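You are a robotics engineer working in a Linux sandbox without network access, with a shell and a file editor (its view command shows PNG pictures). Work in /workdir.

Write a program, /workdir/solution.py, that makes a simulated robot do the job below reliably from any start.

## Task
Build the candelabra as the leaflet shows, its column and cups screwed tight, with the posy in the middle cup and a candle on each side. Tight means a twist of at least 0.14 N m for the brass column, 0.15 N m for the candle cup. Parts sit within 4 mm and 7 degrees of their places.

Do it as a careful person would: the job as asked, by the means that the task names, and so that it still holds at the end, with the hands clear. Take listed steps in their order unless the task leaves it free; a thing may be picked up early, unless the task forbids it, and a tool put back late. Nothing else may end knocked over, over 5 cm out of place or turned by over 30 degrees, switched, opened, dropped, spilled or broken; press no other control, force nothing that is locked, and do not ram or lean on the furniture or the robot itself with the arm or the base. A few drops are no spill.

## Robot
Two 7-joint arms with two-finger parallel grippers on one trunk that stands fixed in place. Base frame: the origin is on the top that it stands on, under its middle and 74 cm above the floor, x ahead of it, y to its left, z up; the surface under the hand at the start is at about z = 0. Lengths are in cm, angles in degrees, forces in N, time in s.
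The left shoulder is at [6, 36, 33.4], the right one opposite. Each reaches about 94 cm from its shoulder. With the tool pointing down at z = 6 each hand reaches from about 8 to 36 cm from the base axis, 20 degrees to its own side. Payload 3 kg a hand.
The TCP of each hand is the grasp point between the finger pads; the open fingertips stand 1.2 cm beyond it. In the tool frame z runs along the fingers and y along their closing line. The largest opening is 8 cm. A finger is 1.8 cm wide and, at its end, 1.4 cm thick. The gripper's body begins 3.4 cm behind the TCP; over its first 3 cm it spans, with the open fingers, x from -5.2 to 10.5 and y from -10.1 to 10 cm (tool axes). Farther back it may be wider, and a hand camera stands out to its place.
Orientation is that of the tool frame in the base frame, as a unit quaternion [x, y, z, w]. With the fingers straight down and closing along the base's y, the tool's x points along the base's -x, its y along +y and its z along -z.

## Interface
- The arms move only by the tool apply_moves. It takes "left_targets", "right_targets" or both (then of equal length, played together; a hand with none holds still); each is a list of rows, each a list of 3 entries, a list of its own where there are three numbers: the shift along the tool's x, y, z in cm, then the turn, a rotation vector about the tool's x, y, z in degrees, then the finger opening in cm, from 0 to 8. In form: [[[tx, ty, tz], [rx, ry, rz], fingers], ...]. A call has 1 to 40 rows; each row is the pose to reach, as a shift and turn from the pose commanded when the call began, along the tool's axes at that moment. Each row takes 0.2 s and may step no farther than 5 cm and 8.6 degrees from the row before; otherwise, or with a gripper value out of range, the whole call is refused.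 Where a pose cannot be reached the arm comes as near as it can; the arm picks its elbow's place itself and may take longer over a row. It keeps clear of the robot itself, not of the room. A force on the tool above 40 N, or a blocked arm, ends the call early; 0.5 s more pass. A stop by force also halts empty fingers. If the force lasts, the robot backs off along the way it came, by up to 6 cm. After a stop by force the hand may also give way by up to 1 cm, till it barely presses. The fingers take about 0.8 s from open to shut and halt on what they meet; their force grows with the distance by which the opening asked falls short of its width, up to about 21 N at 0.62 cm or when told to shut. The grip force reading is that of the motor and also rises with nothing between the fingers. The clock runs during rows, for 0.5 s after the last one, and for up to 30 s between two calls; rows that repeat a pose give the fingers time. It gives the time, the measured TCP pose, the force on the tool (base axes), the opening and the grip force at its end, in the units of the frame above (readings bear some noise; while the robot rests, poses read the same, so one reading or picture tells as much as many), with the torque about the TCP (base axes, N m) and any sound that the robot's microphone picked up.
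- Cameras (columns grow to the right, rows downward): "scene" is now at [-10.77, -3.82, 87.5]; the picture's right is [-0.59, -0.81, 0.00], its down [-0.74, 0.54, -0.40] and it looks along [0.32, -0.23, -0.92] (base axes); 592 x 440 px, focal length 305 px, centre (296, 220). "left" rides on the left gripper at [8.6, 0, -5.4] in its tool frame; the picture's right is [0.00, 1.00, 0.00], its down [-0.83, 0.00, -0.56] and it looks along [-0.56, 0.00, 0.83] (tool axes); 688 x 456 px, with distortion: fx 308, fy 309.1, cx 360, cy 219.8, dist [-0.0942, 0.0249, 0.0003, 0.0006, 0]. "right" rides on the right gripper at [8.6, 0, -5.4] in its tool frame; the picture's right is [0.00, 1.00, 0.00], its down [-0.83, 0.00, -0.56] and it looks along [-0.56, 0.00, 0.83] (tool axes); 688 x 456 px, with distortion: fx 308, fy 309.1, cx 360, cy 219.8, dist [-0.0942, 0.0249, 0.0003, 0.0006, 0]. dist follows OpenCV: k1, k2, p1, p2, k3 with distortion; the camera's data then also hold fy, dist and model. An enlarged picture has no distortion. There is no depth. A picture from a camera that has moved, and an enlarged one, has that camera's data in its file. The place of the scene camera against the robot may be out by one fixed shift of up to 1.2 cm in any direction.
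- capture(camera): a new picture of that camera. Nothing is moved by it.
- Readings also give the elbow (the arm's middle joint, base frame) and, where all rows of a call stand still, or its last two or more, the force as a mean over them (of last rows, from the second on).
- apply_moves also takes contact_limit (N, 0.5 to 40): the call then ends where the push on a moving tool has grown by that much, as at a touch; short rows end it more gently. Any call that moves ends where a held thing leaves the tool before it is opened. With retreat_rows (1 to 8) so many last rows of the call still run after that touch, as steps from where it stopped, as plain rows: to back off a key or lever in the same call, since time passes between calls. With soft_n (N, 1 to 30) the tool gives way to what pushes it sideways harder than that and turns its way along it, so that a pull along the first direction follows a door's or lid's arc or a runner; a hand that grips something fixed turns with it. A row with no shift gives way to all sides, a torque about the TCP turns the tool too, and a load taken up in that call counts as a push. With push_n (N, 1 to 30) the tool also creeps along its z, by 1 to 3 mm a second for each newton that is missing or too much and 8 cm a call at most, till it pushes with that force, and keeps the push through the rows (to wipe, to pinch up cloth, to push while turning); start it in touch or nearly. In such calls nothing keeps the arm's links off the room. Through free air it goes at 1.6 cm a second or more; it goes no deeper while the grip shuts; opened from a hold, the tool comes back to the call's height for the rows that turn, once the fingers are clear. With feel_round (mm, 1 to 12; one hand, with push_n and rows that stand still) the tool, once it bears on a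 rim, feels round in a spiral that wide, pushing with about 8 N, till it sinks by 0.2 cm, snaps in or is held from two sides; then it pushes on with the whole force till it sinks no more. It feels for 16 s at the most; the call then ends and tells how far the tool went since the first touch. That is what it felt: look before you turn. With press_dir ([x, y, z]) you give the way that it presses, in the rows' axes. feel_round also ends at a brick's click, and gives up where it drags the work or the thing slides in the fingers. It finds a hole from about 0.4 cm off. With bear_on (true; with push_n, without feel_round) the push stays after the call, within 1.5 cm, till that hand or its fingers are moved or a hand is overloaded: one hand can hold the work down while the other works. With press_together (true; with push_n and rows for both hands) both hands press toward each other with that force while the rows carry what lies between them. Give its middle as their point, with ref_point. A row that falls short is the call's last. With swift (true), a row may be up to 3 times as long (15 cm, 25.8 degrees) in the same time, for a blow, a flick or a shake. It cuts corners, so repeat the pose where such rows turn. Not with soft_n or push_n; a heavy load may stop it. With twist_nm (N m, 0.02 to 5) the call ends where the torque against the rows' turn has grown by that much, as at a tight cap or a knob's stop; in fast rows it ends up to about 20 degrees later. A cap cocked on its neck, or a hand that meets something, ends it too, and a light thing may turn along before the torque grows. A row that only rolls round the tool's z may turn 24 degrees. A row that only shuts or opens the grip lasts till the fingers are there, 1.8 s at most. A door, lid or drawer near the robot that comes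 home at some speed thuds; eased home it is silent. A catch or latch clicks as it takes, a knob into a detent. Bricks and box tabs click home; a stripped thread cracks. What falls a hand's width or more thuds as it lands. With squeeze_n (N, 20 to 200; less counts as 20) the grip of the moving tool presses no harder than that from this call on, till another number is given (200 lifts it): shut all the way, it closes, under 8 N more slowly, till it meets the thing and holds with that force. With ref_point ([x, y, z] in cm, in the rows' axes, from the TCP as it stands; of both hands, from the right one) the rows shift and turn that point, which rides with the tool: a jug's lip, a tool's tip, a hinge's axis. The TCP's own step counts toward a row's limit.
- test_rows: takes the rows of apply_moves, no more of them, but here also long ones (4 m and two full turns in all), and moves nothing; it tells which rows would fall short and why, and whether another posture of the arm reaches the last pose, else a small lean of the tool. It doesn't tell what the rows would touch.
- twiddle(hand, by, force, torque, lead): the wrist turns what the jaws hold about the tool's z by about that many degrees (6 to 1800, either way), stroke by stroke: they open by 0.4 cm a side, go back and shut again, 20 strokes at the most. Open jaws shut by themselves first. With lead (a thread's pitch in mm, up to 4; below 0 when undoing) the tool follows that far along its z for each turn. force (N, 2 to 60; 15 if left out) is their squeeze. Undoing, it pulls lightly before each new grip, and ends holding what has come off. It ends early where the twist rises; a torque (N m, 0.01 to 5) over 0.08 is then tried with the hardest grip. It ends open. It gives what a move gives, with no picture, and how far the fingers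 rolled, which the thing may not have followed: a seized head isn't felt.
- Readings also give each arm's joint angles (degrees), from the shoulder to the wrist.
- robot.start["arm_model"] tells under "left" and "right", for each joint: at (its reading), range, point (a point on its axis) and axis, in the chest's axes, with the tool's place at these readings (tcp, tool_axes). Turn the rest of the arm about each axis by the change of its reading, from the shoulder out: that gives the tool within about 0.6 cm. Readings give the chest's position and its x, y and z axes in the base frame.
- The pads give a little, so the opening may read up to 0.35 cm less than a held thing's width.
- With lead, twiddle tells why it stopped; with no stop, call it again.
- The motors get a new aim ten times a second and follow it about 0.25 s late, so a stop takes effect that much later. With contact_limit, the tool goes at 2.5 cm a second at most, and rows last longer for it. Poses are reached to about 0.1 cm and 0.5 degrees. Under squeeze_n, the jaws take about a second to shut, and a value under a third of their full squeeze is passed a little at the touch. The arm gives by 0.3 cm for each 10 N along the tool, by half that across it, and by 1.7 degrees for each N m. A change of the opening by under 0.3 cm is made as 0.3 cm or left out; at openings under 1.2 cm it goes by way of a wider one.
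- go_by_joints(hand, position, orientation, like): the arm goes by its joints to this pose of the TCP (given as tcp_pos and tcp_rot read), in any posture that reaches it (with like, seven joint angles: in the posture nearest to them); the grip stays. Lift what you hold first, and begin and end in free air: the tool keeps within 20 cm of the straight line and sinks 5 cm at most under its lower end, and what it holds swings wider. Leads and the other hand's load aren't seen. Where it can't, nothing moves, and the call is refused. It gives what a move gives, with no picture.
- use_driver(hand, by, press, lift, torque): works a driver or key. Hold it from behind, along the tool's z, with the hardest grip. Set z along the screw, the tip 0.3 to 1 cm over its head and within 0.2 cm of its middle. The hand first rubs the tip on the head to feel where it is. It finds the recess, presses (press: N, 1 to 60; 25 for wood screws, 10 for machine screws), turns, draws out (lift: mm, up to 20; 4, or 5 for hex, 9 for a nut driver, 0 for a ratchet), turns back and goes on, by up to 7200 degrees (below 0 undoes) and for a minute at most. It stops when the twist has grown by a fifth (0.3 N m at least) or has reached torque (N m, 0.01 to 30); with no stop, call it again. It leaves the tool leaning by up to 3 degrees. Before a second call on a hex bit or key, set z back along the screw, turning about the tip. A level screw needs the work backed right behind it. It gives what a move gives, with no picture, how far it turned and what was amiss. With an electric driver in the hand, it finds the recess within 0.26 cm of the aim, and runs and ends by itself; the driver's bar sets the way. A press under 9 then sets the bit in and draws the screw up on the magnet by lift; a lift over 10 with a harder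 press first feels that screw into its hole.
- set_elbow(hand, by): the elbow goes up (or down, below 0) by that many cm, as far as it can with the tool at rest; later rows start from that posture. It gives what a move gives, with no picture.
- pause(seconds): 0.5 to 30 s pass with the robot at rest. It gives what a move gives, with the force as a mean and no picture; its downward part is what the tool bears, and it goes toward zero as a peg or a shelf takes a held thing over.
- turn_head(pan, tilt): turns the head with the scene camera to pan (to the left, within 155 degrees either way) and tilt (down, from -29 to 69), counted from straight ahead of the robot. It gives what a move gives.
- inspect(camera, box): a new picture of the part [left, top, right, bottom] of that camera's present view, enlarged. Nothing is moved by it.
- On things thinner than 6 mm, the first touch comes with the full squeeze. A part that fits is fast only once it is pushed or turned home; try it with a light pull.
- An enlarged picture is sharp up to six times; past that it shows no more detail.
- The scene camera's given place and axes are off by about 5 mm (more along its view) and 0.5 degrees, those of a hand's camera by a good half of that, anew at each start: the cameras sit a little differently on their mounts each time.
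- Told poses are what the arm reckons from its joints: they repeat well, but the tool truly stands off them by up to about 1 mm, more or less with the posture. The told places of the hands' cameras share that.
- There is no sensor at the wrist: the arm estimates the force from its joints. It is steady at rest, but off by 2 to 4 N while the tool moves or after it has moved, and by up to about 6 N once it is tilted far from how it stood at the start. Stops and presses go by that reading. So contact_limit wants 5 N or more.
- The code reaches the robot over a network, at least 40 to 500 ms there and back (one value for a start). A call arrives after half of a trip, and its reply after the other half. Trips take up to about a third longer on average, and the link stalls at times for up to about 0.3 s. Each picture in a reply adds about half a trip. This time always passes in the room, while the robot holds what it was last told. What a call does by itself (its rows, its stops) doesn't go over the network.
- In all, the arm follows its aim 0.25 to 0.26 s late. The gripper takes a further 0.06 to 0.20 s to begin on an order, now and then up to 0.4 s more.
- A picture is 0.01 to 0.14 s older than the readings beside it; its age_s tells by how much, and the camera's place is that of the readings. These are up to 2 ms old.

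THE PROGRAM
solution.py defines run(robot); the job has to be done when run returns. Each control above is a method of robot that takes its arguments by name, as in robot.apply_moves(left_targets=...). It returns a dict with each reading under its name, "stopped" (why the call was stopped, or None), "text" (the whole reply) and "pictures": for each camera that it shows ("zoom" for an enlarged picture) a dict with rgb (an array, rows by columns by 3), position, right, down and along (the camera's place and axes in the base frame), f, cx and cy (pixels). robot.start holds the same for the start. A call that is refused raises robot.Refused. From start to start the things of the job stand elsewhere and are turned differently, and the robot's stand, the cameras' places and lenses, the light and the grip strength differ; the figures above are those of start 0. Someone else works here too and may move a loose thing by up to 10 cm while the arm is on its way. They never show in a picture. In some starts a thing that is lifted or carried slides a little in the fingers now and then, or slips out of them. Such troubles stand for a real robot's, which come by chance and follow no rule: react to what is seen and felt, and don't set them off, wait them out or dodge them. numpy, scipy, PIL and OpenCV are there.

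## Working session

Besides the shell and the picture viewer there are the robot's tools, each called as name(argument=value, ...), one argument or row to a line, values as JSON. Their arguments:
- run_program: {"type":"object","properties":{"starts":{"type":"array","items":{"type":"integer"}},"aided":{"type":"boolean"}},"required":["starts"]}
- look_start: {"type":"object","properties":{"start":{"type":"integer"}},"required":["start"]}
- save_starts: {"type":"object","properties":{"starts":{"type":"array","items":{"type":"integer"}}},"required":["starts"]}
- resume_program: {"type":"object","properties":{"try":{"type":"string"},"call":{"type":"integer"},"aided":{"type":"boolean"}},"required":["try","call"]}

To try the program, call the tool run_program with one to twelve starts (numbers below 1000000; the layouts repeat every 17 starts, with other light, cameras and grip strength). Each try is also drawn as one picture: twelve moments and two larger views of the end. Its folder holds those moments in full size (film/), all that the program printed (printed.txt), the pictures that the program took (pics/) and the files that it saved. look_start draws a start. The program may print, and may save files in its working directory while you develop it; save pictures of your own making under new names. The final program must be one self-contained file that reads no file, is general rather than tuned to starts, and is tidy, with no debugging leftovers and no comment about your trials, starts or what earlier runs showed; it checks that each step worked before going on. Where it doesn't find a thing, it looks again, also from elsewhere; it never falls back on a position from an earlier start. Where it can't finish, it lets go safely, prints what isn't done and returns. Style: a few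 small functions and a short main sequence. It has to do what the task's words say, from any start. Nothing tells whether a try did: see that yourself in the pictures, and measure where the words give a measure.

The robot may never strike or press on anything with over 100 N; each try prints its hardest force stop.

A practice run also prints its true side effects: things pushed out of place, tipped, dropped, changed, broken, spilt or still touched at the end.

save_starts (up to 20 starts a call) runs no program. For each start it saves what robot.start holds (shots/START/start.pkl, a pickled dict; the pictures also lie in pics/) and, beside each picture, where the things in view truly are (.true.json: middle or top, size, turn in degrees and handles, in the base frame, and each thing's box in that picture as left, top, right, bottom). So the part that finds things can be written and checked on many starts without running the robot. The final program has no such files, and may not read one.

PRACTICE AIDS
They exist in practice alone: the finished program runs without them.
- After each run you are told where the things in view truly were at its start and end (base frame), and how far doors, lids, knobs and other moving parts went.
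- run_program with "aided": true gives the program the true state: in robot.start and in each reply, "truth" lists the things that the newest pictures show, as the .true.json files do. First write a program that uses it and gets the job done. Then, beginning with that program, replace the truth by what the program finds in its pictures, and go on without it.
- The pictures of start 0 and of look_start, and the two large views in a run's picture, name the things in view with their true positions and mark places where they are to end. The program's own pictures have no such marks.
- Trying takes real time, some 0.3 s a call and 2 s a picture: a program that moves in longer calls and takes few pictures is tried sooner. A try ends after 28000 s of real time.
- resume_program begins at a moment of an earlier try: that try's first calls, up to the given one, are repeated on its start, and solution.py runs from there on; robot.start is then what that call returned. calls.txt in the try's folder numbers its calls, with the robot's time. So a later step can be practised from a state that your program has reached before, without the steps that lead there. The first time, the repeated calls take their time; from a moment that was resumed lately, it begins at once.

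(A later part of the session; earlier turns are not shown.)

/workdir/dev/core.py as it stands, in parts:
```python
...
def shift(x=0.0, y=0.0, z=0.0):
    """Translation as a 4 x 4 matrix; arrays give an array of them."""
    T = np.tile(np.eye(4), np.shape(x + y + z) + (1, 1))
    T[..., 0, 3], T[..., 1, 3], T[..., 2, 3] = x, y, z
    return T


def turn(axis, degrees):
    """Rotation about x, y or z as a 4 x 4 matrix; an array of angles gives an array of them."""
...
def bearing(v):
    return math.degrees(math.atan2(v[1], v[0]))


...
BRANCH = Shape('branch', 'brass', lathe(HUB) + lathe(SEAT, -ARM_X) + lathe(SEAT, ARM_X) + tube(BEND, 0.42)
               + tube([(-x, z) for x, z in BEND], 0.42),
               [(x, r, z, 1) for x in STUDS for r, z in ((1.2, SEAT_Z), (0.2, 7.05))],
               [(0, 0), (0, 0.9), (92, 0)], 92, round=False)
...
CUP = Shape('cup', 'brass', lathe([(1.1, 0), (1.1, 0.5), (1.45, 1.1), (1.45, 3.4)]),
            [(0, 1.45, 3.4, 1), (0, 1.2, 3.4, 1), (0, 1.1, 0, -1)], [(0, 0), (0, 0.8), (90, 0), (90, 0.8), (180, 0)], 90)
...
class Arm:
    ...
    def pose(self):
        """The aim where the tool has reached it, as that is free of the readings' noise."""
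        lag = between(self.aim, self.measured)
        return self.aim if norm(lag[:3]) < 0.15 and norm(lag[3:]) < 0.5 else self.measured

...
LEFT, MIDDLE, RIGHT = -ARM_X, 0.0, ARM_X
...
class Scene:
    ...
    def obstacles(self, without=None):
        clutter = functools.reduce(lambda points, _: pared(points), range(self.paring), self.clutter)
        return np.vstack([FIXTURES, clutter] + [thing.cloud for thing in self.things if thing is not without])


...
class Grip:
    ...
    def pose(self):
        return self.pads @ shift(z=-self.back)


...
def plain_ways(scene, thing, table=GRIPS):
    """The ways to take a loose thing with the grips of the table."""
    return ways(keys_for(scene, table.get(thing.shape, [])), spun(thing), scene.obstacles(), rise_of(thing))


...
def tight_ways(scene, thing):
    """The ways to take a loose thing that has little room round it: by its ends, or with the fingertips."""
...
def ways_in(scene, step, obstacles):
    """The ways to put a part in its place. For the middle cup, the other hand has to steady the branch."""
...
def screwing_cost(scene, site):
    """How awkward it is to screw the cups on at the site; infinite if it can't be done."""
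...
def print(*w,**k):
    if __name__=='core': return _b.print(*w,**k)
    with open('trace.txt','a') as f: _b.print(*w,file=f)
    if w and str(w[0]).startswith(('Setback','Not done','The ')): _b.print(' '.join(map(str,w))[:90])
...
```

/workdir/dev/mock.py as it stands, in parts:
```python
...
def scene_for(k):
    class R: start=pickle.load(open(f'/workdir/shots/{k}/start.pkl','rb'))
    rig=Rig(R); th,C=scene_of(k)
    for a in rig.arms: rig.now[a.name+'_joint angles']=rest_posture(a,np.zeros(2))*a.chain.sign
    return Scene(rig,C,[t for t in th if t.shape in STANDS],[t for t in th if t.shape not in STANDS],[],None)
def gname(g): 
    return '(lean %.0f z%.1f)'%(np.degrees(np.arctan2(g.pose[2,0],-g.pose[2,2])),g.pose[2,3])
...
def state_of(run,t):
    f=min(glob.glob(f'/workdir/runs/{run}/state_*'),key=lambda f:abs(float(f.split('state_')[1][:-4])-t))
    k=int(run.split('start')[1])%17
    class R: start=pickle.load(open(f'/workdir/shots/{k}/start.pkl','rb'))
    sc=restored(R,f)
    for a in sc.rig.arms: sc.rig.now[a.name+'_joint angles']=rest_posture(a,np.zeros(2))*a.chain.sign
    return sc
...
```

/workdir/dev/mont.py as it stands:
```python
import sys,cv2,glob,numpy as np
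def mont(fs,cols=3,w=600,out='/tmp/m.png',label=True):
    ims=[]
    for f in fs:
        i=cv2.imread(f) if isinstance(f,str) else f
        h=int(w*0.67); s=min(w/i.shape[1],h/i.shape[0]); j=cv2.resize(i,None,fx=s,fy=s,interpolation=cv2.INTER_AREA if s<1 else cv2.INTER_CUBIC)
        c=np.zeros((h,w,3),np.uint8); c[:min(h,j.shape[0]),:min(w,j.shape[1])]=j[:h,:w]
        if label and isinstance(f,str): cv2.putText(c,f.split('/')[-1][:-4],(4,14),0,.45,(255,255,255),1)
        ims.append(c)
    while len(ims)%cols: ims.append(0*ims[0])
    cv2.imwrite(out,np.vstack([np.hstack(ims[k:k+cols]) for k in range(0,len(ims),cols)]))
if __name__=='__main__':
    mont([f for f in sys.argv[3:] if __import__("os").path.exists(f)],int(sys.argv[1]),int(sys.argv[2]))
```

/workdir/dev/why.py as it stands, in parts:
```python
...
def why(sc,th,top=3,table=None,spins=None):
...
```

```bash
cd /workdir && cat dev/mock.py | head -120; cat dev/why.py; ls runs/039_start55/*.pkl runs/039_start56/state*.pkl | head -40
```

```text
from svs import *
import time,sys
def scene_for(k):
    class R: start=pickle.load(open(f'/workdir/shots/{k}/start.pkl','rb'))
    rig=Rig(R); th,C=scene_of(k)
    for a in rig.arms: rig.now[a.name+'_joint angles']=rest_posture(a,np.zeros(2))*a.chain.sign
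    return Scene(rig,C,[t for t in th if t.shape in STANDS],[t for t in th if t.shape not in STANDS],[],None)
def gname(g): 
    return '(lean %.0f z%.1f)'%(np.degrees(np.arctan2(g.pose[2,0],-g.pose[2,2])),g.pose[2,3])
import json,glob
from PIL import Image
from core import _draw as overlay
def pic_of(run,n,i):
    "picture n of a run, taken by arm i, with the calibrated mount"
    d=pickle.load(open(sorted(glob.glob(f'/workdir/runs/{run}/state_*'))[0],'rb')); f=glob.glob(f'/workdir/runs/{run}/pics/{n:03d}_*.json')[0]
    j=json.load(open(f)); j['rgb']=np.array(Image.open(f[:-4]+'png'))[...,:3]
    C=np.eye(4); C[:3,:3]=np.array([j['right'],j['down'],j['along']]).T; C[:3,3]=j['position']
    return Picture(j,C@inv(MOUNT)@d['arms'][i][0],d['arms'][i][1])
def state_of(run,t):
    f=min(glob.glob(f'/workdir/runs/{run}/state_*'),key=lambda f:abs(float(f.split('state_')[1][:-4])-t))
    k=int(run.split('start')[1])%17
    class R: start=pickle.load(open(f'/workdir/shots/{k}/start.pkl','rb'))
    sc=restored(R,f)
    for a in sc.rig.arms: sc.rig.now[a.name+'_joint angles']=rest_posture(a,np.zeros(2))*a.chain.sign
    return sc
def crop(im,u,r,s):
    x,y=map(int,u); return cv2.resize(im[max(y-r,0):y+r,max(x-r,0):x+r],(2*r*s,2*r*s),interpolation=cv2.INTER_CUBIC)
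from mock import *
def why(sc,th,top=3,table=None,spins=None):
    shape=th.shape; obs=sc.obstacles()
    lab=np.concatenate([['fixture']*len(FIXTURES),['clutter']*len(sc.clutter)]+[[t.shape.name]*len(t.cloud) for t in sc.things])
    for arm in sc.rig.arms:
        out=[]
        for g in table or GRIPS[shape]:
            tools=(spun(th) if spins is None else th.pose@turn('z',spins))@g.pose
            sp=Space(arm,obs,g.width+SPARE,other=rest_posture(arm.other,th.middle))
            path=np.stack(round_grips(tools,rise_of(th)),1)
            m=carry(path,sp.balls[:,:3]); r=sp.balls[:,3]
            room=sp.room(m,r); body=gap_to(np.vstack([sp.robot,sp.base]),m,r)
            e=np.minimum(room/sp.need,body/sp.berth)
            idx,q=arm.chain.solve(tools,8.0)
            le=sp.link_ease(q) if len(q) else []
            for i in range(len(tools)):
                s,b=np.unravel_index(np.argmin(e[i]),e[i].shape)
                if body[i,s,b]/sp.berth<room[i,s,b]/sp.need[b]:
                    B=np.vstack([sp.robot,sp.base]); j=np.argmin(norm(B[:,:3]-m[i,s,b])-B[:,3]); what='robot%s'%B[j].round(0)
                else:
                    d,j=sp.tree.query(m[i,s,b]); what='table' if m[i,s,b,2]<d else lab[j]+str(obs[j].round(1))
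                l=max([le[k] for k in np.flatnonzero(idx==i)],default=-9)
                out.append((min(e[i].min(),l),e[i].min(),l,gname(g),i,s,b,round(float(min(room[i,s,b],body[i,s,b])),2),what,tools[i,:3,2].round(2)))
        out.sort(key=lambda o:-o[0])
        for o in out[:top]: print('  ',arm.name,'hand %.2f link %.2f'%o[1:3],*o[3:])
runs/039_start55/calls.pkl
runs/039_start55/state_00066.2.pkl
runs/039_start55/state_00143.9.pkl
runs/039_start55/state_00204.6.pkl
runs/039_start55/state_00248.7.pkl
runs/039_start55/state_00432.4.pkl
runs/039_start55/state_00663.4.pkl
runs/039_start55/state_00710.5.pkl
runs/039_start55/state_00751.0.pkl
runs/039_start55/state_00811.5.pkl
runs/039_start55/state_00855.4.pkl
runs/039_start55/state_01009.4.pkl
runs/039_start55/state_01087.5.pkl
runs/039_start55/state_01232.2.pkl
runs/039_start55/state_01291.7.pkl
runs/039_start55/state_01358.0.pkl
runs/039_start55/state_01420.6.pkl
runs/039_start55/state_01482.9.pkl
runs/039_start55/state_01545.6.pkl
runs/039_start55/survey_0066.pkl
runs/039_start55/survey_0632.pkl
runs/039_start55/survey_1291.pkl
runs/039_start55/survey_1358.pkl
runs/039_start55/survey_1420.pkl
runs/039_start55/survey_1482.pkl
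runs/039_start55/survey_1545.pkl
runs/039_start56/state_00070.0.pkl
runs/039_start56/state_00125.1.pkl
runs/039_start56/state_00171.3.pkl
runs/039_start56/state_00321.3.pkl
runs/039_start56/state_00362.8.pkl
runs/039_start56/state_00385.3.pkl
runs/039_start56/state_00408.1.pkl
runs/039_start56/state_00430.9.pkl
runs/039_start56/state_00452.6.pkl
runs/039_start56/state_00475.7.pkl
runs/039_start56/state_00498.8.pkl
runs/039_start56/state_00521.5.pkl
runs/039_start56/state_00544.1.pkl
runs/039_start56/state_00567.7.pkl
```

```bash
cd /workdir && python3 dev/mont.py 2 688 runs/039_start65/f13*_look_cup.jpg runs/039_start65/f14*_look_cup.jpg runs/039_start65/f15*_look_cup.jpg runs/039_start65/f16*_look_cup.jpg; cat src/d_see.py
```

```text
# ---------------------------------------------------------------- pictures

def ramp(v, low, high):
    return np.clip((v - low) / (high - low), 0, 1)


class Picture:
    """A picture with its camera's pose and lens; covered marks what the robot itself hides."""

    def __init__(self, data, pose, cast=(0.0, 0.0)):
        self.pose, self.rgb = pose, np.asarray(data['rgb'], np.float32)
        self.focal = np.array([data['f'], data.get('fy', data['f'])])
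        self.middle = np.array([data['cx'], data['cy']])
        self.dist = np.array(data.get('dist', np.zeros(5)), float)
        self.size = np.array(self.rgb.shape[1::-1])
        self.covered = np.zeros(self.rgb.shape[:2], np.uint8)
        log = np.log(cv2.GaussianBlur(self.rgb, (0, 0), 0.6) + 6)
        self.red, self.yellow = log[..., 0] - log[..., 1] - cast[0], log[..., 1] - log[..., 2] - cast[1]

    def likeness(self, colour):
        """From 0 to 1: how much each pixel has the colour."""
        a, b = self.red, self.yellow
        if colour == 'brass':
            return ramp(b - 1.5 * a, 0.08, 0.25) * ramp(a, -0.06, 0.02)
        if colour == 'tape':
            return ramp(-a, 0.08, 0.16) * ramp(b, 0.1, 0.3)
        if colour == 'wax':
            return ramp(a - 0.5 * b, 0.2, 0.32) * ramp(b - 0.4 * a, -0.05, 0.08)
        if colour == 'wood':
            bare = ramp(a + b, 0.3, 0.45) * ramp(-abs(b - 1.5 * a + 0.02), -0.15, -0.09)
            return np.minimum(bare + 0.7 * self.likeness('brass') + 0.7 * self.likeness('wax'), 1)
        if colour == 'flower':
            others = self.likeness('table') + self.likeness('wood') + self.likeness('brass') + self.likeness('wax')
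            return cv2.morphologyEx(1 - np.minimum(others, 1), cv2.MORPH_OPEN, np.ones((3, 3)))
        return ramp(-a - b, 0.1, 0.18) * ramp(-a, -0.08, 0)

    def depth(self, points):
        return (points - self.pose[:3, 3]) @ self.pose[:3, 2]

    def project(self, points):
        p = (points - self.pose[:3, 3]) @ self.pose[:3, :3]
        xy = p[..., :2] / np.maximum(p[..., 2:], 0.5)
        r = np.minimum((xy * xy).sum(-1, keepdims=True), 3.0)
        k1, k2, p1, p2 = self.dist[:4]
        xy = xy * (1 + k1 * r + k2 * r * r + 2 * (xy @ [p2, p1])[..., None].clip(-0.01, 0.01)) + r * [p2, p1]
        return xy * self.focal + self.middle

    def ray(self, pixels):
        K = np.array([[self.focal[0], 0, self.middle[0]], [0, self.focal[1], self.middle[1]], [0, 0, 1]])
        xy = cv2.undistortPoints(np.array(pixels, float).reshape(-1, 1, 2), K, self.dist)[:, 0]
        return np.column_stack([xy, np.ones(len(xy))]) @ self.pose[:3, :3].T

    def on_level(self, pixels, z):
        rays = self.ray(pixels)
        return self.pose[:3, 3] + rays * ((z - self.pose[2, 3]) / np.minimum(rays[:, 2], -0.02))[:, None]

    def shows(self, pixels, border=2):
        inside = ((pixels >= border) & (pixels < self.size - border - 1)).all(-1)
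        return inside & (lookup(self.covered, pixels) == 0)

    def paint(self, pieces, mask=None):
        mask = np.zeros_like(self.covered) if mask is None else mask
        for piece in pieces:
            hull = cv2.convexHull(np.round(self.project(piece).clip(-2e4, 2e4) * 16).astype(np.int32))
            cv2.fillConvexPoly(mask, hull, 1, shift=4)
        return mask


def lookup(image, pixels):
    u = np.round(pixels).astype(int)
    return image[u[..., 1].clip(0, image.shape[0] - 1), u[..., 0].clip(0, image.shape[1] - 1)]


def sample(image, pixels):
    u = pixels.astype(np.float32)
    return cv2.remap(image, u[..., 0], u[..., 1], cv2.INTER_LINEAR, borderMode=cv2.BORDER_REPLICATE)


def edges_of(shape, pose, picture):
    """Points of the shape's outline and of its facing rings, with their normals in the picture."""
    pieces = [carry(pose, piece) for piece in shape.pieces]
    mask = picture.paint(pieces)
    points, normals = [], []

    def walk(loop):
        step = min(0.15, np.ptp(shape.body[:, 0]) / 20) * picture.focal[0] / max(picture.depth(loop).mean(), 1) + 1
        d = np.diff(picture.project(loop), axis=0)
        length = np.r_[0, np.cumsum(norm(d) + 1e-6)]
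        s = np.arange(step / 2, length[-1], step)
        k = np.searchsorted(length, s) - 1
        t = ((s - length[k]) / (length[k + 1] - length[k]))[:, None]
        return loop[k] * (1 - t) + loop[k + 1] * t, unit(d[k, ::-1] * [1, -1])

    for piece in pieces:
        hull = cv2.convexHull(picture.project(piece).astype(np.float32), returnPoints=False)[:, 0]
        p, n = walk(piece[np.append(hull, hull[0])])
        outside = lookup(mask, picture.project(p) + 2.5 * n) == 0
        points.append(p[outside])
        normals.append(n[outside])
    eye = carry(inv(pose), picture.pose[None, :3, 3])[0]
    for x, radius, z, facing in shape.rings:
        if unit(eye - (x, 0, z))[2] * facing > 0.2:
            loop = carry(pose, circle(radius, z) + (x, 0, 0))
            p, n = walk(np.vstack([loop, loop[:1]]))
            points.append(p)
            normals.append(n)
    points, normals = np.vstack(points), np.vstack(normals)
    u, blooms = picture.project(points), picture.paint([carry(pose, piece * [1.2, 1.2, 1]) for piece in shape.blooms])
    seen = picture.shows(u, 4) & (lookup(blooms, u) == 0) & (picture.depth(points) > 4.5)
    return points[seen], normals[seen]


def edge_strength(picture, pixels, normals, offsets):
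    """How sharply the colour changes across each edge point, at the offsets (pixels) along its normal."""
    lines = pixels[:, None] + offsets[..., None] * normals[:, None]
    along = normals[:, None, ::-1] * [1, -1]
    across = 0.8 * normals[:, None]
    change = sum(sample(picture.rgb, lines + t * along + across) - sample(picture.rgb, lines + t * along - across)
                 for t in (-1.5, 0, 1.5)) / 3
    return norm(change) / (sample(picture.rgb, lines).mean(-1) + 40)


def align(views, spread, reach):
    """The change of some parameters that lays model edges on picture edges, and the share of them that fit.

    views: (picture, pixels, normals, pixels per cm, d(offset along the normal) / d(parameter)).
    spread: how far each parameter may be out. reach: how far (cm) the edges are searched.
    """
    t = np.linspace(-reach, reach, 81)
    strength = np.vstack([edge_strength(picture, u, n, scale[:, None] * t) for picture, u, n, scale, _ in views])
    J = np.vstack([slope / scale[:, None] for _, _, _, scale, slope in views]) * spread
    pixel = 1 / np.concatenate([view[3] for view in views])
    rows, worth = np.arange(len(J)), strength / (strength + 0.15)
    worth = worth - worth.mean(1, keepdims=True)
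    x, random = np.zeros(len(spread)), np.random.default_rng(0)
    for width in (1.0, 0.5, 0.25, 0.12):
        smooth = ndimage.gaussian_filter1d(worth, 2.5 * width, axis=1)
        tries = np.vstack([x, x + width * random.uniform(-2, 2, (500, len(x)))])
        score = smooth[rows, np.round((tries @ J.T / reach + 1) * 40).astype(int).clip(0, 80)].mean(1)
        x = tries[np.argmax(score - 0.002 * (tries ** 2).sum(1))]
    for width in (3.0, 2.0, 1.5):
        gate = width * np.maximum(pixel, 0.015)
        k = np.argmax(strength * np.exp(-0.5 * ((t - (J @ x)[:, None]) / gate[:, None]) ** 2), axis=1).clip(3, 77)
        for _ in range(2):
            k = k + np.argmax(strength[rows[:, None], k[:, None] + [-1, 0, 1]], axis=1) - 1
        a, b, c = strength[rows[:, None], k[:, None] + [-1, 0, 1]].T
        found = t[k] + (t[1] - t[0]) * (0.5 * (a - c) / np.minimum(a - 2 * b + c, -1e-6)).clip(-1, 1)
        for _ in range(3):
            weight = ramp(b, 0.04, 0.25) / (1 + (2 * (found - J @ x) / gate) ** 2) ** 2 / (2 * gate) ** 2
            x = np.linalg.solve((J.T * weight) @ J + np.eye(len(x)), (J.T * weight) @ found)
    return x * spread, np.mean((abs(found - J @ x) < gate) & (b > 0.08))


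def linearise(picture, points, normals, moved, count):
    """One entry of align's views; moved(x) gives the points after the parameters changed by x."""
    u = picture.project(points)
    slope = [((picture.project(moved(0.01 * e)) - u) * normals).sum(1) / 0.01 for e in np.eye(count)]
    return picture, u, normals, picture.focal[0] / picture.depth(points), np.column_stack(slope)


def refine(shape, pose, pictures, spread, axes=np.eye(4), reach=0.9):
    """Fit the shape's pose to the pictures' edges. spread: likely error along and about the given axes."""
    quality = 0.0
    for share in (1.0, 0.4):
        views = []
        for picture in pictures:
            points, normals = edges_of(shape, pose, picture)
            if len(points) > 15:
                views.append(linearise(picture, points, normals, lambda x: carry(jog(shape, pose, axes, x), points), 6))
        if not views:
            return pose, 0.0
        x, quality = align(views, share * np.array(spread, float), share * reach)
        pose = jog(shape, pose, axes, x) @ pose
    return pose, quality


def jog(shape, pose, axes, x):
    """The motion for a nudge along and about the given axes, laid through the shape's middle."""
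    pivot = axes.copy()
    pivot[:3, 3] = (pose @ shift(z=shape.body[:, 2].mean()))[:3, 3]
    return pivot @ nudge(x) @ inv(pivot)


def search(shape, pose, pictures, spread, axes=np.eye(4)):
    """Like refine, but while the fit is poor it is tried again from round about, and from where the best one lies."""
    best = refine(shape, pose, pictures, spread, axes)
    for wide in np.tile([(4, 4, 1, 0, 0, 0), (4, 4, 3, 2, 3, 3), (0.7, 0.7, 0.3, 0, 0, 0)], (12, 1)):
        if best[1] < 0.8:
            start = pose if wide[0] > 1 else shift(*(Thing(shape, best[0]).middle - Thing(shape, pose).middle)[:2]) @ pose
            fit = refine(shape, jog(shape, start, axes, RANDOM.uniform(-wide, wide) * spread) @ start, pictures, spread, axes)
            best = fit if fit[1] > best[1] + 0.04 else best
    return best


MOUNT = shift(8.6, 0, -5.4) @ turn('y', -34.2) @ turn('z', 90)


def finger_pieces(gap):
    """Convex pieces, in the tool frame, that cover the fingers."""
    def slab(z, x, inner, outer, s):
        return [(a, s * (gap / 2 + y), z) for a in (-x, x) for y in (inner, outer)]
    return [np.array(slab(*a, s) + slab(*b, s)) for s in (-1, 1) for a, b in (
        ((1.3, 0.98, -0.1, 1.5), (-0.7, 0.98, -0.1, 1.6)), ((-0.5, 1.0, 0.7, 1.7), (-3.6, 1.2, 0.5, 2.8)))]


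def pad_edges(gap):
    """Lines in the tool frame where the dark finger pads end: (point, direction along the line)."""
    t = np.linspace(0, 1, 14)[:, None]
    lines = [((0.88, 0.93, -0.5), (0.88, 0.93, 0.8)), ((-0.7, 0.81, -0.59), (0.7, 0.81, -0.59)),
             ((0.88, 0.15, 0.95), (0.88, 0.8, 0.95)), ((-0.88, 0.15, -0.59), (-0.88, 0.7, -0.59))]
    ends = np.array([(np.array(line) + (0, gap / 2, 0)) * (1, s, 1) for line in lines for s in (-1, 1)])
    return np.vstack([a + t * (b - a) for a, b in ends]), np.repeat(ends[:, 1] - ends[:, 0], len(t), axis=0)


def fit_mount(mount, pictures, gap):
    """The mount, near the given one, that lays the pads' edges on those in the pictures, and the share that fit."""
    points, directions = pad_edges(gap)
    for reach in (0.3, 0.15, 0.08):
        views = []
        for picture in pictures:
            picture.pose = mount
            u = picture.project(points)
            seen = picture.shows(u)
            normals = unit((picture.project(points + 0.01 * directions) - u)[:, ::-1] * [1, -1])
            views.append(linearise(picture, points[seen], normals[seen],
                                   lambda x: carry(mount @ inv(nudge(x)) @ inv(mount), points[seen]), 6))
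        x, quality = align(views, np.array([reach / 3] * 3 + [0.25] * 3), reach)
        mount = mount @ nudge(x)
    return mount, quality


def true_mount(pictures, gap):
    """Where a hand camera really sits in the tool frame, from its pictures of the dark pads on the light fingers."""
    dark = np.array([(x, s * (gap / 2 + y), z) for s in (-1, 1) for y in (0.15, 0.7)
                     for x, z in ((0.88, 0.7), (0.88, 0.1), (0.6, -0.59), (-0.5, -0.59))])
    light = np.array([(x, s * (gap / 2 + y), z) for s in (-1, 1) for x, y, z in (
        (0.88, 1.15, 0.7), (0.88, 1.15, 0.1), (0.88, 1.15, -0.5), (0.5, 1.0, -0.8), (-0.5, 1.0, -0.8))])
    steps = np.array(list(itertools.product(*[np.arange(-r, r, 0.06) for r in (0.9, 0.9, 1.4)])))
    first = pictures[0]
    first.pose = MOUNT
    grey, moves = np.log(first.rgb.mean(2) + 10), steps[:, None] @ MOUNT[:3, :3].T
    score = sum(sign * lookup(grey, first.project(p - moves)).mean(1) for sign, p in ((1, light), (-1, dark)))
    rough = MOUNT @ shift(*steps[np.argmax(score - 0.01 * norm(steps))])
    fits = [fit_mount(rough @ shift(*RANDOM.normal(0, [0.05, 0.03, 0.2])), pictures, gap) for _ in range(24)]
    trace('mounts', np.round([quality for _, quality in fits], 2))
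    best = max(quality for _, quality in fits)
    return MOUNT @ nudge(np.median([between(MOUNT, mount) for mount, quality in fits if quality > best - 0.04], axis=0))
```

View /tmp/m.png

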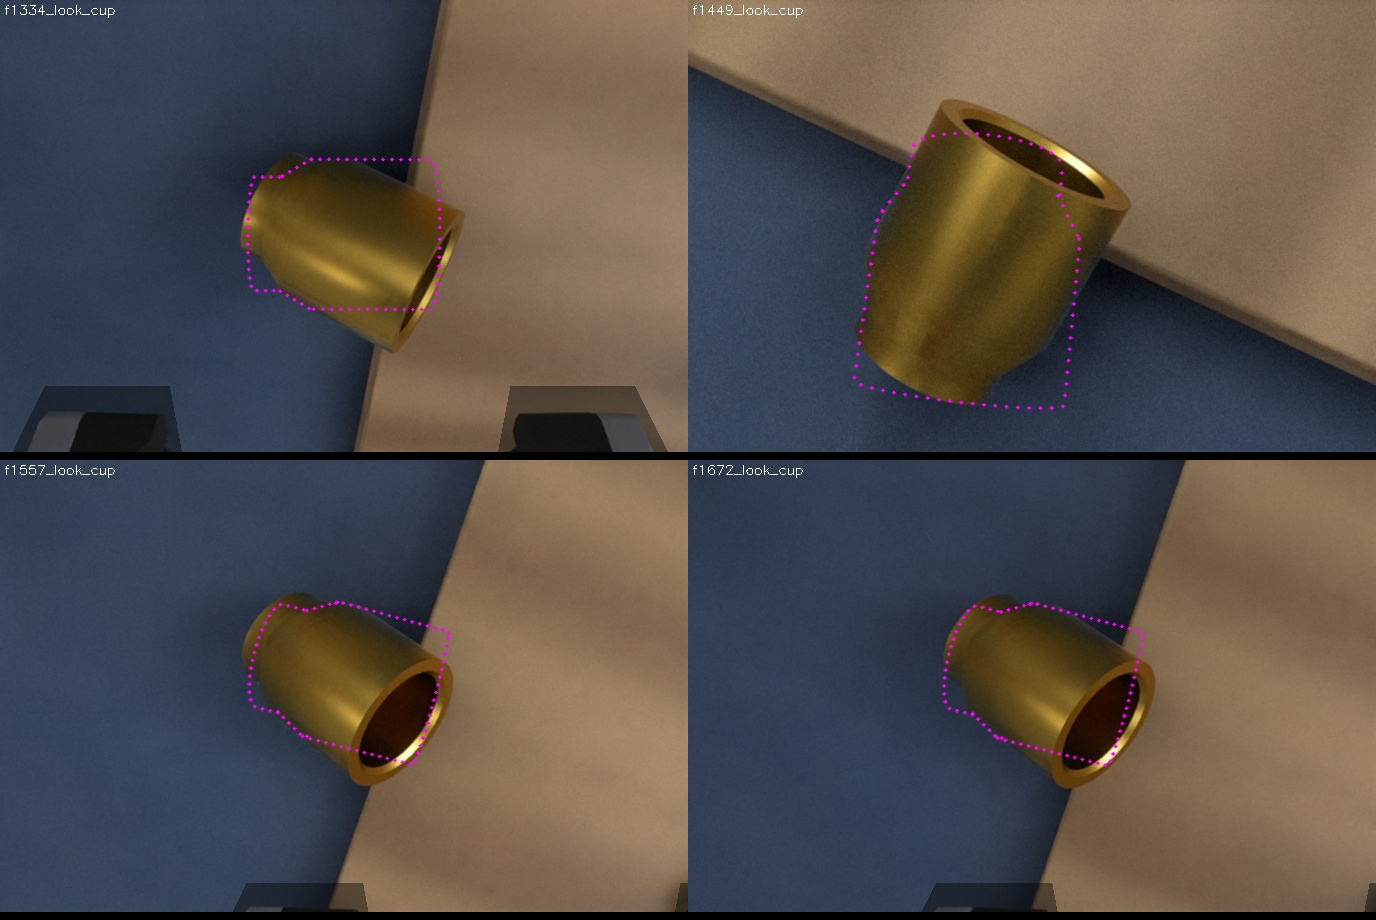

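```bash
cd /workdir && cat > /tmp/a55.py <<'E'
from why import *
sc=state_of('039_start55',1291.7)
print('site',sc.site[:2,3],bearing(sc.site[:,0]))
cup=[t for t in sc.loose if t.shape is CUP][0]
for p in range(3):
    sc.paring=p
    t=time.time(); there=ways_in(sc,(CUP,MIDDLE),sc.obstacles(cup)); print(p,'there',[(a.name,gname(g)) for a,g in there],round(time.time()-t))
    print(' plain',[(a.name,gname(g)) for a,g in plain_ways(sc,cup)])
    print(' tight',[(a.name,gname(g)) for a,g in tight_ways(sc,cup)],round(time.time()-t))
sc.paring=0
why(sc,cup)
for h in range(0,180,15):
    site=shift(*sc.site[:2,3])@turn('z',h); print(h,screwing_cost(sc,site))
E
cat > /tmp/a56.py <<'E'
from why import *
sc=state_of('039_start56',385)
print('site',sc.site[:2,3],bearing(sc.site[:,0]))
b=[t for t in sc.loose if t.shape is BRANCH][0]
for d in (0,):
  for h in range(0,180,15):
    s2=replace(sc,site=shift(*sc.site[:2,3])@turn('z',h))
    there=ways_in(s2,(BRANCH,MIDDLE),s2.obstacles(b)); print(h,round(screwing_cost(s2,s2.site),1),'there',[(a.name[0],gname(g)[6:-1]) for a,g in there if abs(g.pose[2,2])<0.7])
print(' plain',[(a.name,gname(g)) for a,g in plain_ways(sc,b)])
E
./py /tmp/a55.py > /tmp/a55.txt 2>&1 & ./py /tmp/a56.py > /tmp/a56.txt 2>&1; wait; cat /tmp/a55.txt /tmp/a56.txt
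```

```text
site [ 37.19 -22.73] 36.580098490274914
0 there [] 1
 plain []
 tight [('left', '(lean -35 z2.7)'), ('left', '(lean -36 z2.7)'), ('left', '(lean 54 z2.5)'), ('left', '(lean 58 z2.7)'), ('left', '(lean 58 z2.7)'), ('right', '(lean -36 z2.7)'), ('right', '(lean 54 z2.7)'), ('right', '(lean 58 z2.8)'), ('right', '(lean 57 z2.6)')] 4
1 there [] 1
 plain []
 tight [('left', '(lean 54 z2.6)'), ('left', '(lean -36 z2.7)'), ('left', '(lean -35 z2.7)'), ('left', '(lean 58 z2.7)'), ('left', '(lean 56 z2.5)'), ('right', '(lean -36 z2.7)'), ('right', '(lean 59 z2.8)'), ('right', '(lean 54 z2.5)'), ('right', '(lean 57 z2.7)')] 4
2 there [] 1
 plain []
 tight [('left', '(lean 54 z2.6)'), ('left', '(lean -36 z2.8)'), ('left', '(lean -35 z2.7)'), ('left', '(lean 58 z2.7)'), ('left', '(lean 57 z2.6)'), ('right', '(lean 54 z2.7)'), ('right', '(lean 58 z2.8)'), ('right', '(lean 57 z2.6)')] 4
   left hand 0.76 link 6.67 (lean 52 z2.6) 17 0 34 0.91 robot[  6. -36.  11.  10.] [-0.2  -0.76 -0.62]
   left hand 0.69 link 6.67 (lean -30 z2.8) 6 3 39 0.82 robot[  6. -36.  11.  10.] [-0.   -0.5  -0.87]
   left hand 0.61 link 6.67 (lean 52 z2.6) 16 0 34 0.73 robot[  6. -36.  11.  10.] [-0.39 -0.68 -0.62]
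   right hand 0.76 link 5.69 (lean 52 z2.6) 17 0 34 0.91 robot[  6. -36.  11.  10.] [-0.2  -0.76 -0.62]
   right hand 0.69 link 1.53 (lean -30 z2.8) 6 3 39 0.82 robot[  6. -36.  11.  10.] [-0.   -0.5  -0.87]
   right hand 0.61 link 6.21 (lean 52 z2.6) 16 0 34 0.73 robot[  6. -36.  11.  10.] [-0.39 -0.68 -0.62]
0 inf
15 inf
30 inf
45 5.635322846304342
60 5.321246671833352
75 5.513022653898785
90 5.494871322808131
105 5.489623553148365
120 6.456694012218559
135 6.202831428592801
150 5.862002486731064
165 inf
site [ 40.1  -22.05] 90.0
0 5.4 there [('l', '-80 z6.0'), ('l', '80 z6.0'), ('l', '-50 z6.3'), ('l', '-65 z6.2'), ('l', '65 z6.2'), ('l', '50 z6.3'), ('r', '-80 z6.0'), ('r', '80 z6.0'), ('r', '-65 z6.2'), ('r', '-50 z6.3'), ('r', '50 z6.3'), ('r', '65 z6.2')]
15 6.1 there [('l', '-50 z6.3'), ('l', '50 z6.3'), ('r', '-50 z6.3'), ('r', '50 z6.3')]
30 inf there [('l', '-50 z6.3'), ('l', '50 z6.3'), ('r', '-65 z6.2'), ('r', '-50 z6.3'), ('r', '65 z6.2'), ('r', '50 z6.3')]
45 inf there [('l', '-50 z6.3'), ('l', '65 z6.2'), ('l', '50 z6.3'), ('r', '-50 z6.3'), ('r', '65 z6.2'), ('r', '50 z6.3'), ('r', '-65 z6.2')]
60 6.1 there [('l', '50 z6.3'), ('r', '50 z6.3'), ('r', '-50 z6.3')]
75 5.5 there [('l', '50 z6.3'), ('r', '50 z6.3')]
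90 5.1 there [('l', '50 z6.3')]
105 5.0 there [('r', '50 z6.3')]
120 4.9 there [('r', '-50 z6.3'), ('r', '50 z6.3')]
135 5.1 there [('l', '50 z6.3'), ('r', '-50 z6.3'), ('r', '50 z6.3')]
150 5.0 there [('l', '50 z6.3'), ('l', '-50 z6.3'), ('r', '-95 z5.9'), ('r', '95 z5.9'), ('r', '-50 z6.3'), ('r', '-80 z6.0'), ('r', '80 z6.0'), ('r', '-65 z6.2'), ('r', '50 z6.3'), ('r', '65 z6.2')]
165 5.1 there [('l', '-65 z6.2'), ('l', '50 z6.3'), ('l', '65 z6.2'), ('l', '-50 z6.3'), ('r', '-65 z6.2'), ('r', '65 z6.2'), ('r', '-50 z6.3'), ('r', '50 z6.3')]
 plain [('left', '(lean -95 z5.9)'), ('left', '(lean 95 z5.9)'), ('left', '(lean 80 z6.0)'), ('left', '(lean -80 z6.0)'), ('left', '(lean -65 z6.2)'), ('left', '(lean 75 z2.6)'), ('left', '(lean 105 z2.4)'), ('left', '(lean -75 z2.6)'), ('left', '(lean -60 z2.6)'), ('left', '(lean -120 z2.4)'), ('left', '(lean 120 z2.4)'), ('left', '(lean -105 z2.4)'), ('right', '(lean -65 z6.2)'), ('right', '(lean -95 z5.9)'), ('right', '(lean 95 z5.9)'), ('right', '(lean 80 z6.0)'), ('right', '(lean -80 z6.0)'), ('right', '(lean 75 z2.6)'), ('right', '(lean -120 z2.4)'), ('right', '(lean -60 z2.6)'), ('right', '(lean 120 z2.4)'), ('right', '(lean -75 z2.6)'), ('right', '(lean -105 z2.4)'), ('right', '(lean 105 z2.4)'), ('right', '(lean -90 z2.5)'), ('right', '(lean 90 z2.5)')]
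```

```bash
cd /workdir && grep -h "refused" runs/03[4-9]_*/trace.txt | sed 's/  */ /g' | cut -c1-175 | head -40; echo; grep -h "blocked" runs/03[4-9]_*/trace.txt | sed 's/  */ /g' | cut -c1-175 | head -20; ./py - <<'E'
from mock import *
sc=scene_for(4); a=sc.rig.arms[1]; print(a.chain.low,a.chain.high)
E
for r in 58 63; do dev/sh 039_start$r | grep -B7 -A2 Setback | cut -c1-150 | uniq | head -44; echo ----; done
```

```text
[ 586] refused right [ -4. -38. -0. 135. -0. 92. -45.] [-47. -38. -0. 135. -0. 92. -45.] [-64. 62. -16. 62. 16. 58. 5.] go_by_joints was refused: it found no way there; nothin
[ 590] refused right [-19. -42. -21. 135. -11. 94. -31.] [-90. -38. 0. 135. 0. 92. -45.] [-64. 62. -16. 62. 16. 58. 5.] go_by_joints was refused: it found no way there; nothin
[ 1399] refused right [ -16. -2. 65. 134. -4. 66. -119.] [ -45. 30. 102. 117. -31. 73. -143.] [ 90. -38. 0. 135. -0. 92. -45.] go_by_joints was refused: it found no way there;
[ 1427] refused right [ -53. 12. 89. 103. -29. 94. -111.] [-61. -8. 73. 92. -28. 110. -80.] [ 90. -38. 0. 135. -0. 92. -45.] go_by_joints was refused: it found no way there; n
[ 1518] refused right [ -34. 5. 62. 117. -25. 90. -107.] [ -47. 26. 108. 104. -25. 85. -146.] [ 90. -38. -0. 135. 0. 92. -45.] go_by_joints was refused: it found no way there;
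[ 1648] refused right [ 12. -11. 24. 170. -35. 27. -109.] [-22. 15. 50. 167. -73. 12. -80.] [ 90. -38. 0. 135. -0. 92. -45.] go_by_joints was refused: it found no way there; n
[ 1719] refused right [-10. -50. 19. 154. -49. 45. -65.] [ 30. -57. 28. 164. -73. 20. -76.] [-11. 3. -32. 137. 2. 41. 105.] go_by_joints was refused: it found no way there; no
[ 1724] refused left [-11. 3. -32. 137. 2. 41. 105.] [-10. -6. -31. 132. -4. 53. 109.] [ 16. -58. 30. 163. -62. 21. -77.] go_by_joints was refused: it found no way there; noth
[ 1728] refused left [ 59. 23. -105. 131. 26. 58. 87.] [ 69. 2. -70. 132. 17. 69. 43.] [ 16. -58. 30. 163. -62. 21. -77.] go_by_joints was refused: it found no way there; noth
[ 122] refused right [ 65. 2. -11. 144. 76. 12. 26.] [ 66. -24. -37. 154. 103. -9. 14.] [ 90. -38. -0. 135. -0. 92. -45.] go_by_joints was refused: it found no way there; noth
[ 126] refused right [ 54. -22. -25. 157. 91. -5. 29.] [ 63. -49. -57. 164. 129. -31. 4.] [ 90. -38. -0. 135. -0. 92. -45.] go_by_joints was refused: it found no way there; no
[ 1201] refused left [-64. 47. -1. 75. 0. 74. 57.] [-60. 58. -23. 70. 15. 59. 109.] [ -2. -38. 0. 135. 0. 92. -45.] go_by_joints was refused: it found no way there; nothing mo
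[ 1211] refused right [ -2. -38. 0. 135. 0. 92. -45.] [-46. -38. 0. 135. 0. 92. -45.] [-57. 64. -28. 70. 24. 56. 106.] go_by_joints was refused: it found no way there; nothing
[ 1214] refused right [-23. -40. -17. 135. -9. 93. -34.] [-90. -38. 0. 135. 0. 92. -45.] [-57. 64. -28. 70. 24. 56. 106.] go_by_joints was refused: it found no way there; noth
[ 548] refused left [-55. 7. 11. 138. 0. 69. -4.] [-55. 2. -14. 113. -13. 98. -22.] [-93. -38. 2. 135. 1. 92. -46.] go_by_joints was refused: it found no way there; nothing mo
[ 263] refused right [ -62. 46. 112. 164. -56. 53. -125.] [ -54. 34. 100. 165. -60. 39. -123.] [ 90. -38. 0. 135. 0. 92. -45.] go_by_joints was refused: it found no way there;
[ 550] refused left [ 31. 21. -72. 153. 36. 63. -17.] [ 63. 36. -91. 165. 62. 63. -13.] [-93. -38. 2. 135. 1. 92. -47.] go_by_joints was refused: it found no way there; nothin
[ 666] refused left [ 96. 54. -131. 164. 43. 66. 79.] [ 71. 21. -92. 167. 59. 25. 72.] [-93. -38. 2. 135. 1. 92. -46.] go_by_joints was refused: it found no way there; nothing
[ 677] refused left [ 10. 14. -31. 164. 62. 8. 68.] [ 45. 12. -69. 167. 48. 12. 78.] [-93. -38. 2. 135. 1. 92. -46.] go_by_joints was refused: it found no way there; nothing m
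[ 826] refused left [ 38. 19. -119. 147. 27. 46. 61.] [ 66. 49. -112. 169. 60. 54. 34.] [-93. -38. 2. 135. 1. 92. -46.] go_by_joints was refused: it found no way there; nothin
[ 832] refused left [ 76. 37. -124. 170. 48. 44. 42.] [ 47. 35. -86. 166. 75. 36. 25.] [-93. -38. 2. 135. 1. 92. -46.] go_by_joints was refused: it found no way there; nothing
[ 510] refused right [-62. 3. 36. 107. 40. 126. -69.] [-49. 25. 87. 135. 81. 123. -93.] [ -6. -38. -1. 135. -0. 92. -44.] go_by_joints was refused: it found no way there; noth
[ 862] refused right [-45. 14. 87. 124. -25. 86. -52.] [-59. -13. 62. 109. -8. 104. -32.] [109. -38. 2. 135. 1. 92. -46.] go_by_joints was refused: it found no way there; noth
[ 1640] refused right [ -6. -20. 22. 140. -39. 125. -22.] [ 2. -9. 59. 168. -52. 127. -8.] [ 90. -38. -0. 135. 0. 92. -45.] go_by_joints was refused: it found no way there; no
[ 1644] refused right [ 20. -6. 39. 167. -53. 130. -6.] [ 16. 8. 72. 168. -54. 121. -9.] [ 90. -38. -0. 135. 0. 92. -45.] go_by_joints was refused: it found no way there; noth
[ 1647] refused right [ 51. 2. 39. 169. -53. 116. -13.] [ 11. 21. 105. 169. -56. 112. -13.] [ 90. -38. -0. 135. 0. 92. -45.] go_by_joints was refused: it found no way there; n
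[ 149] refused right [ 11. 50. -69. 164. -56. 4. -138.] [ 35. 30. -100. 169. -62. 23. -149.] [ 90. -38. -0. 135. -0. 92. -45.] go_by_joints was refused: it found no way there;
[ 392] refused right [-133. 15. -154. 170. 44. 93. 11.] [-134. 33. -156. 168. 43. 112. 17.] [ 90. -38. -0. 135. 0. 92. -45.] go_by_joints was refused: it found no way there; n
[ 137] refused right [ 125. -57. 11. 140. -147. -20. -7.] [ 90. -76. -1. 126. -138. -7. -3.] [ 90. -38. -0. 135. -0. 92. -45.] go_by_joints was refused: it found no way there;
[ 211] refused right [-110. 66. -112. 171. 69. 72. 92.] [-103. 31. -75. 159. 46. 79. 46.] [ 90. -38. -0. 135. -0. 92. -45.] go_by_joints was refused: it found no way there; no
[ 379] refused right [-35. 72. -81. 170. 85. 138. -4.] [ -13. 65. -122. 167. 68. 134. 21.] [ 90. -38. -0. 135. -0. 92. -45.] go_by_joints was refused: it found no way there; n
[ 122] refused right [-148. 48. -38. 161. 136. -22. -11.] [-129. 39. -67. 163. 148. -29. -40.] [ 90. -38. 0. 135. -0. 92. -45.] go_by_joints was refused: it found no way there
[ 454] refused left [-80. -44. -54. 170. -38. 61. 121.] [-69. -61. -37. 138. -42. 72. 89.] [-92. -38. 2. 135. 1. 92. -46.] go_by_joints was refused: it found no way there; not
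[ 392] refused left [ 61. 82. 66. 162. 124. -8. -58.] [ 52. 78. 105. 167. 151. -17. -48.] [-92. -38. 2. 135. 1. 92. -46.] go_by_joints was refused: it found no way there; noth
[ 322] refused right [-124. 3. -142. 167. -142. -1. -122.] [-100. -9. -102. 169. -101. 33. -107.] [ 90. -38. -0. 135. -0. 92. -45.] go_by_joints was refused: it found no way t
[ 183] refused left [-115. -1. 53. 159. 149. -8. 51.] [-101. 14. 40. 136. 105. 6. 31.] [ -9. -0. 17. 35. 0. 140. -45.] go_by_joints was refused: it found no way there; nothing
[ 684] refused left [ 28. -18. -73. 144. -10. 72. -37.] [ 38. 9. -92. 136. 7. 70. -25.] [-93. -38. 2. 135. 1. 92. -46.] go_by_joints was refused: it found no way there; nothin
[ 689] refused left [ 25. -1. -78. 136. -2. 70. -18.] [ 33. 33. -119. 144. 34. 59. -4.] [-93. -38. 2. 135. 1. 92. -46.] go_by_joints was refused: it found no way there; nothin
[ 1258] refused left [-60. -47. -3. 131. -52. 93. -33.] [-88. -77. 5. 125. -57. 93. -39.] [-92. -1. -1. 36. 0. 139. -45.] go_by_joints was refused: it found no way there; noth
[ 162] refused right [ -68. 10. 84. 143. -1. 72. -154.] [ -83. 6. 108. 139. -41. 86. -208.] [ 90. -38. 0. 135. 0. 92. -45.] go_by_joints was refused: it found no way there; no

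Setback: the right arm was held up on its way: stopped in row 5 (right hand): the arm was blocked (arm near the robot's body); the commanded pose is now the measured one
[ 493] astray right [ 21. 1. -26. 0. 9. -3. -4.] stopped (right hand): the arm was blocked (arm near the robot's body)
[ 495] astray right [ 21. 1. -26. 0. 10. -3. -4.] stopped (right hand): the arm was blocked (arm near the robot's body)
[ 497] astray right [ 21. 1. -25. 0. 10. -4. -5.] stopped (right hand): the arm was blocked (arm near the robot's body)
[ 499] astray right [ 20. 0. -25. 0. 10. -4. -5.] stopped (right hand): the arm was blocked (arm near the robot's body)
[ 501] astray right [ 21. 0. -25. 0. 10. -4. -5.] stopped (right hand): the arm was blocked (arm near the robot's body)
[-164.  -99. -164.    6. -164.  -33. -209.] [164.  99. 164. 174. 164. 179. 119.]
[ 1333] MOVE posy [ 5.9 -13.3 4.7] right lean 55 z3.9 -> ('station', array([ 36.4, -19.5, 2.9])) cost 19.4 cpu 295
[ 1347] astray right [-22. 4. -0. -2. 23. 6. -14.] None
[ 1347] replan right True
[ 1358] refused right [109. -20. 34. 160. -36. 65. -42.] [106. 6. 27. 168. -61. 60. -5.] [ 90. -38. 0. 135. 0. 92. -45.] go_by_joints was refused: it 
[ 1367] look posy [ 6.69 -13.81 4.67] moved [ 0.76 -0.56 -0.04] 5.2deg q 0.46 x 0.00 err [ 0.89 -1.01 -0.03]
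 >> apply_moves right hand out of reach, approached as far as the arm can: row 1 (row 1: the arm would meet the robot's body; short by 0.5 cm and 0.0 
Setback: the posy could not be gripped
[ 1453] survey 1452.9 [('candle', 16.6, -11.7, 7.1, 0), ('candle', 23.4, -11.5, 7.1, 0), ('posy', 5.9, -13.3, 4.7, 0)]
[ 1453] MOVE posy [ 5.9 -13.3 4.7] right lean 54 z3.9 -> ('station', array([ 36.5, -19.5, 2.9])) cost 25.3 cpu 312
[ 1477] astray right [ 10. 12. 22. -2. -29. 12. 3.] None
[ 1488] look posy [ 5.92 -13.26 4.7 ] moved [0. 0. 0.] 0.0deg q 0.00 x 0.00 err [ 0.12 -0.46 0. ]
[ 1496] replan right False
Setback: no clear way for the right arm
[ 1604] survey 1604.4 [('candle', 16.6, -11.7, 7.1, 0), ('candle', 23.5, -11.4, 7.1, 0)]
[ 1604] MOVE posy [ 5.9 -13.3 4.7] right lean 54 z3.9 -> ('station', array([ 36.5, -19.5, 2.9])) cost 34.3 cpu 352
----
[ 752] astray left [-34. -1. 31. -0. 2. 0. -1.] None
[ 754] astray left [-34. -1. 31. -0. 2. 0. -1.] None
[ 756] astray left [-34. -1. 31. -0. 2. 0. -1.] None
[ 757] astray left [-34. -1. 31. -0. 2. 0. -1.] None
[ 759] astray left [-34. -1. 31. -0. 2. 0. -1.] None
[ 761] astray left [-34. -1. 31. -0. 2. 0. -1.] None
[ 761] replan left True
Setback: no clear way for the left arm
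[ 820] survey 819.9 [('dish', 30.9, 26.8, 2.1, 0), ('cup', 28.4, 8.0, 1.7, 0), ('cup', 24.3, 19.5, 2.5, 0), ('cup', 38.3, 20.4, 2.5, 0), ('candle', 26
[ 820] MOVE dish [30.9 26.8 2.1] left lean 25 z0.9 -> 8.8 cost 6.8 cpu 176
--
[ 1074] astray right [-17. -0. 17. 0. -1. -0. 0.] None
[ 1081] look cup [24.34 19.52 2.48] moved [ 0.07 0.04 -0.02] 0.0deg q 0.99 x 0.72 err [ 0.04 -0.08 -0.02]
[ 1248] MOVE cup [38.3 20.4 2.5] left lean 0 z2.5 -> 0.0 cost 8.5 cpu 203
[ 1269] look cup [38.23 20.52 2.5 ] moved [-0.03 0.11 0.01] 0.0deg q 0.92 x 0.77 err [ 0.03 0.02 -0. ]
[ 1475] MOVE posy [ 21.4 -36.1 1.9] left lean -95 z3.9 -> 0.0 cost 11.0 cpu 209
[ 1490] astray right [-24. -0. 23. 1. 0. -0. -0.] None
[ 1490] replan left False
Setback: no clear way for the left arm
[ 1554] survey 1554.0 [('candle', 26.6, -20.4, 7.1, 0), ('candle', 19.9, -19.2, 7.1, 0), ('posy', 21.4, -36.1, 1.9, 78)]
[ 1554] MOVE posy [ 21.4 -36.1 1.9] right lean -85 z3.9 -> 0.0 cost 14.9 cpu 221
----
```

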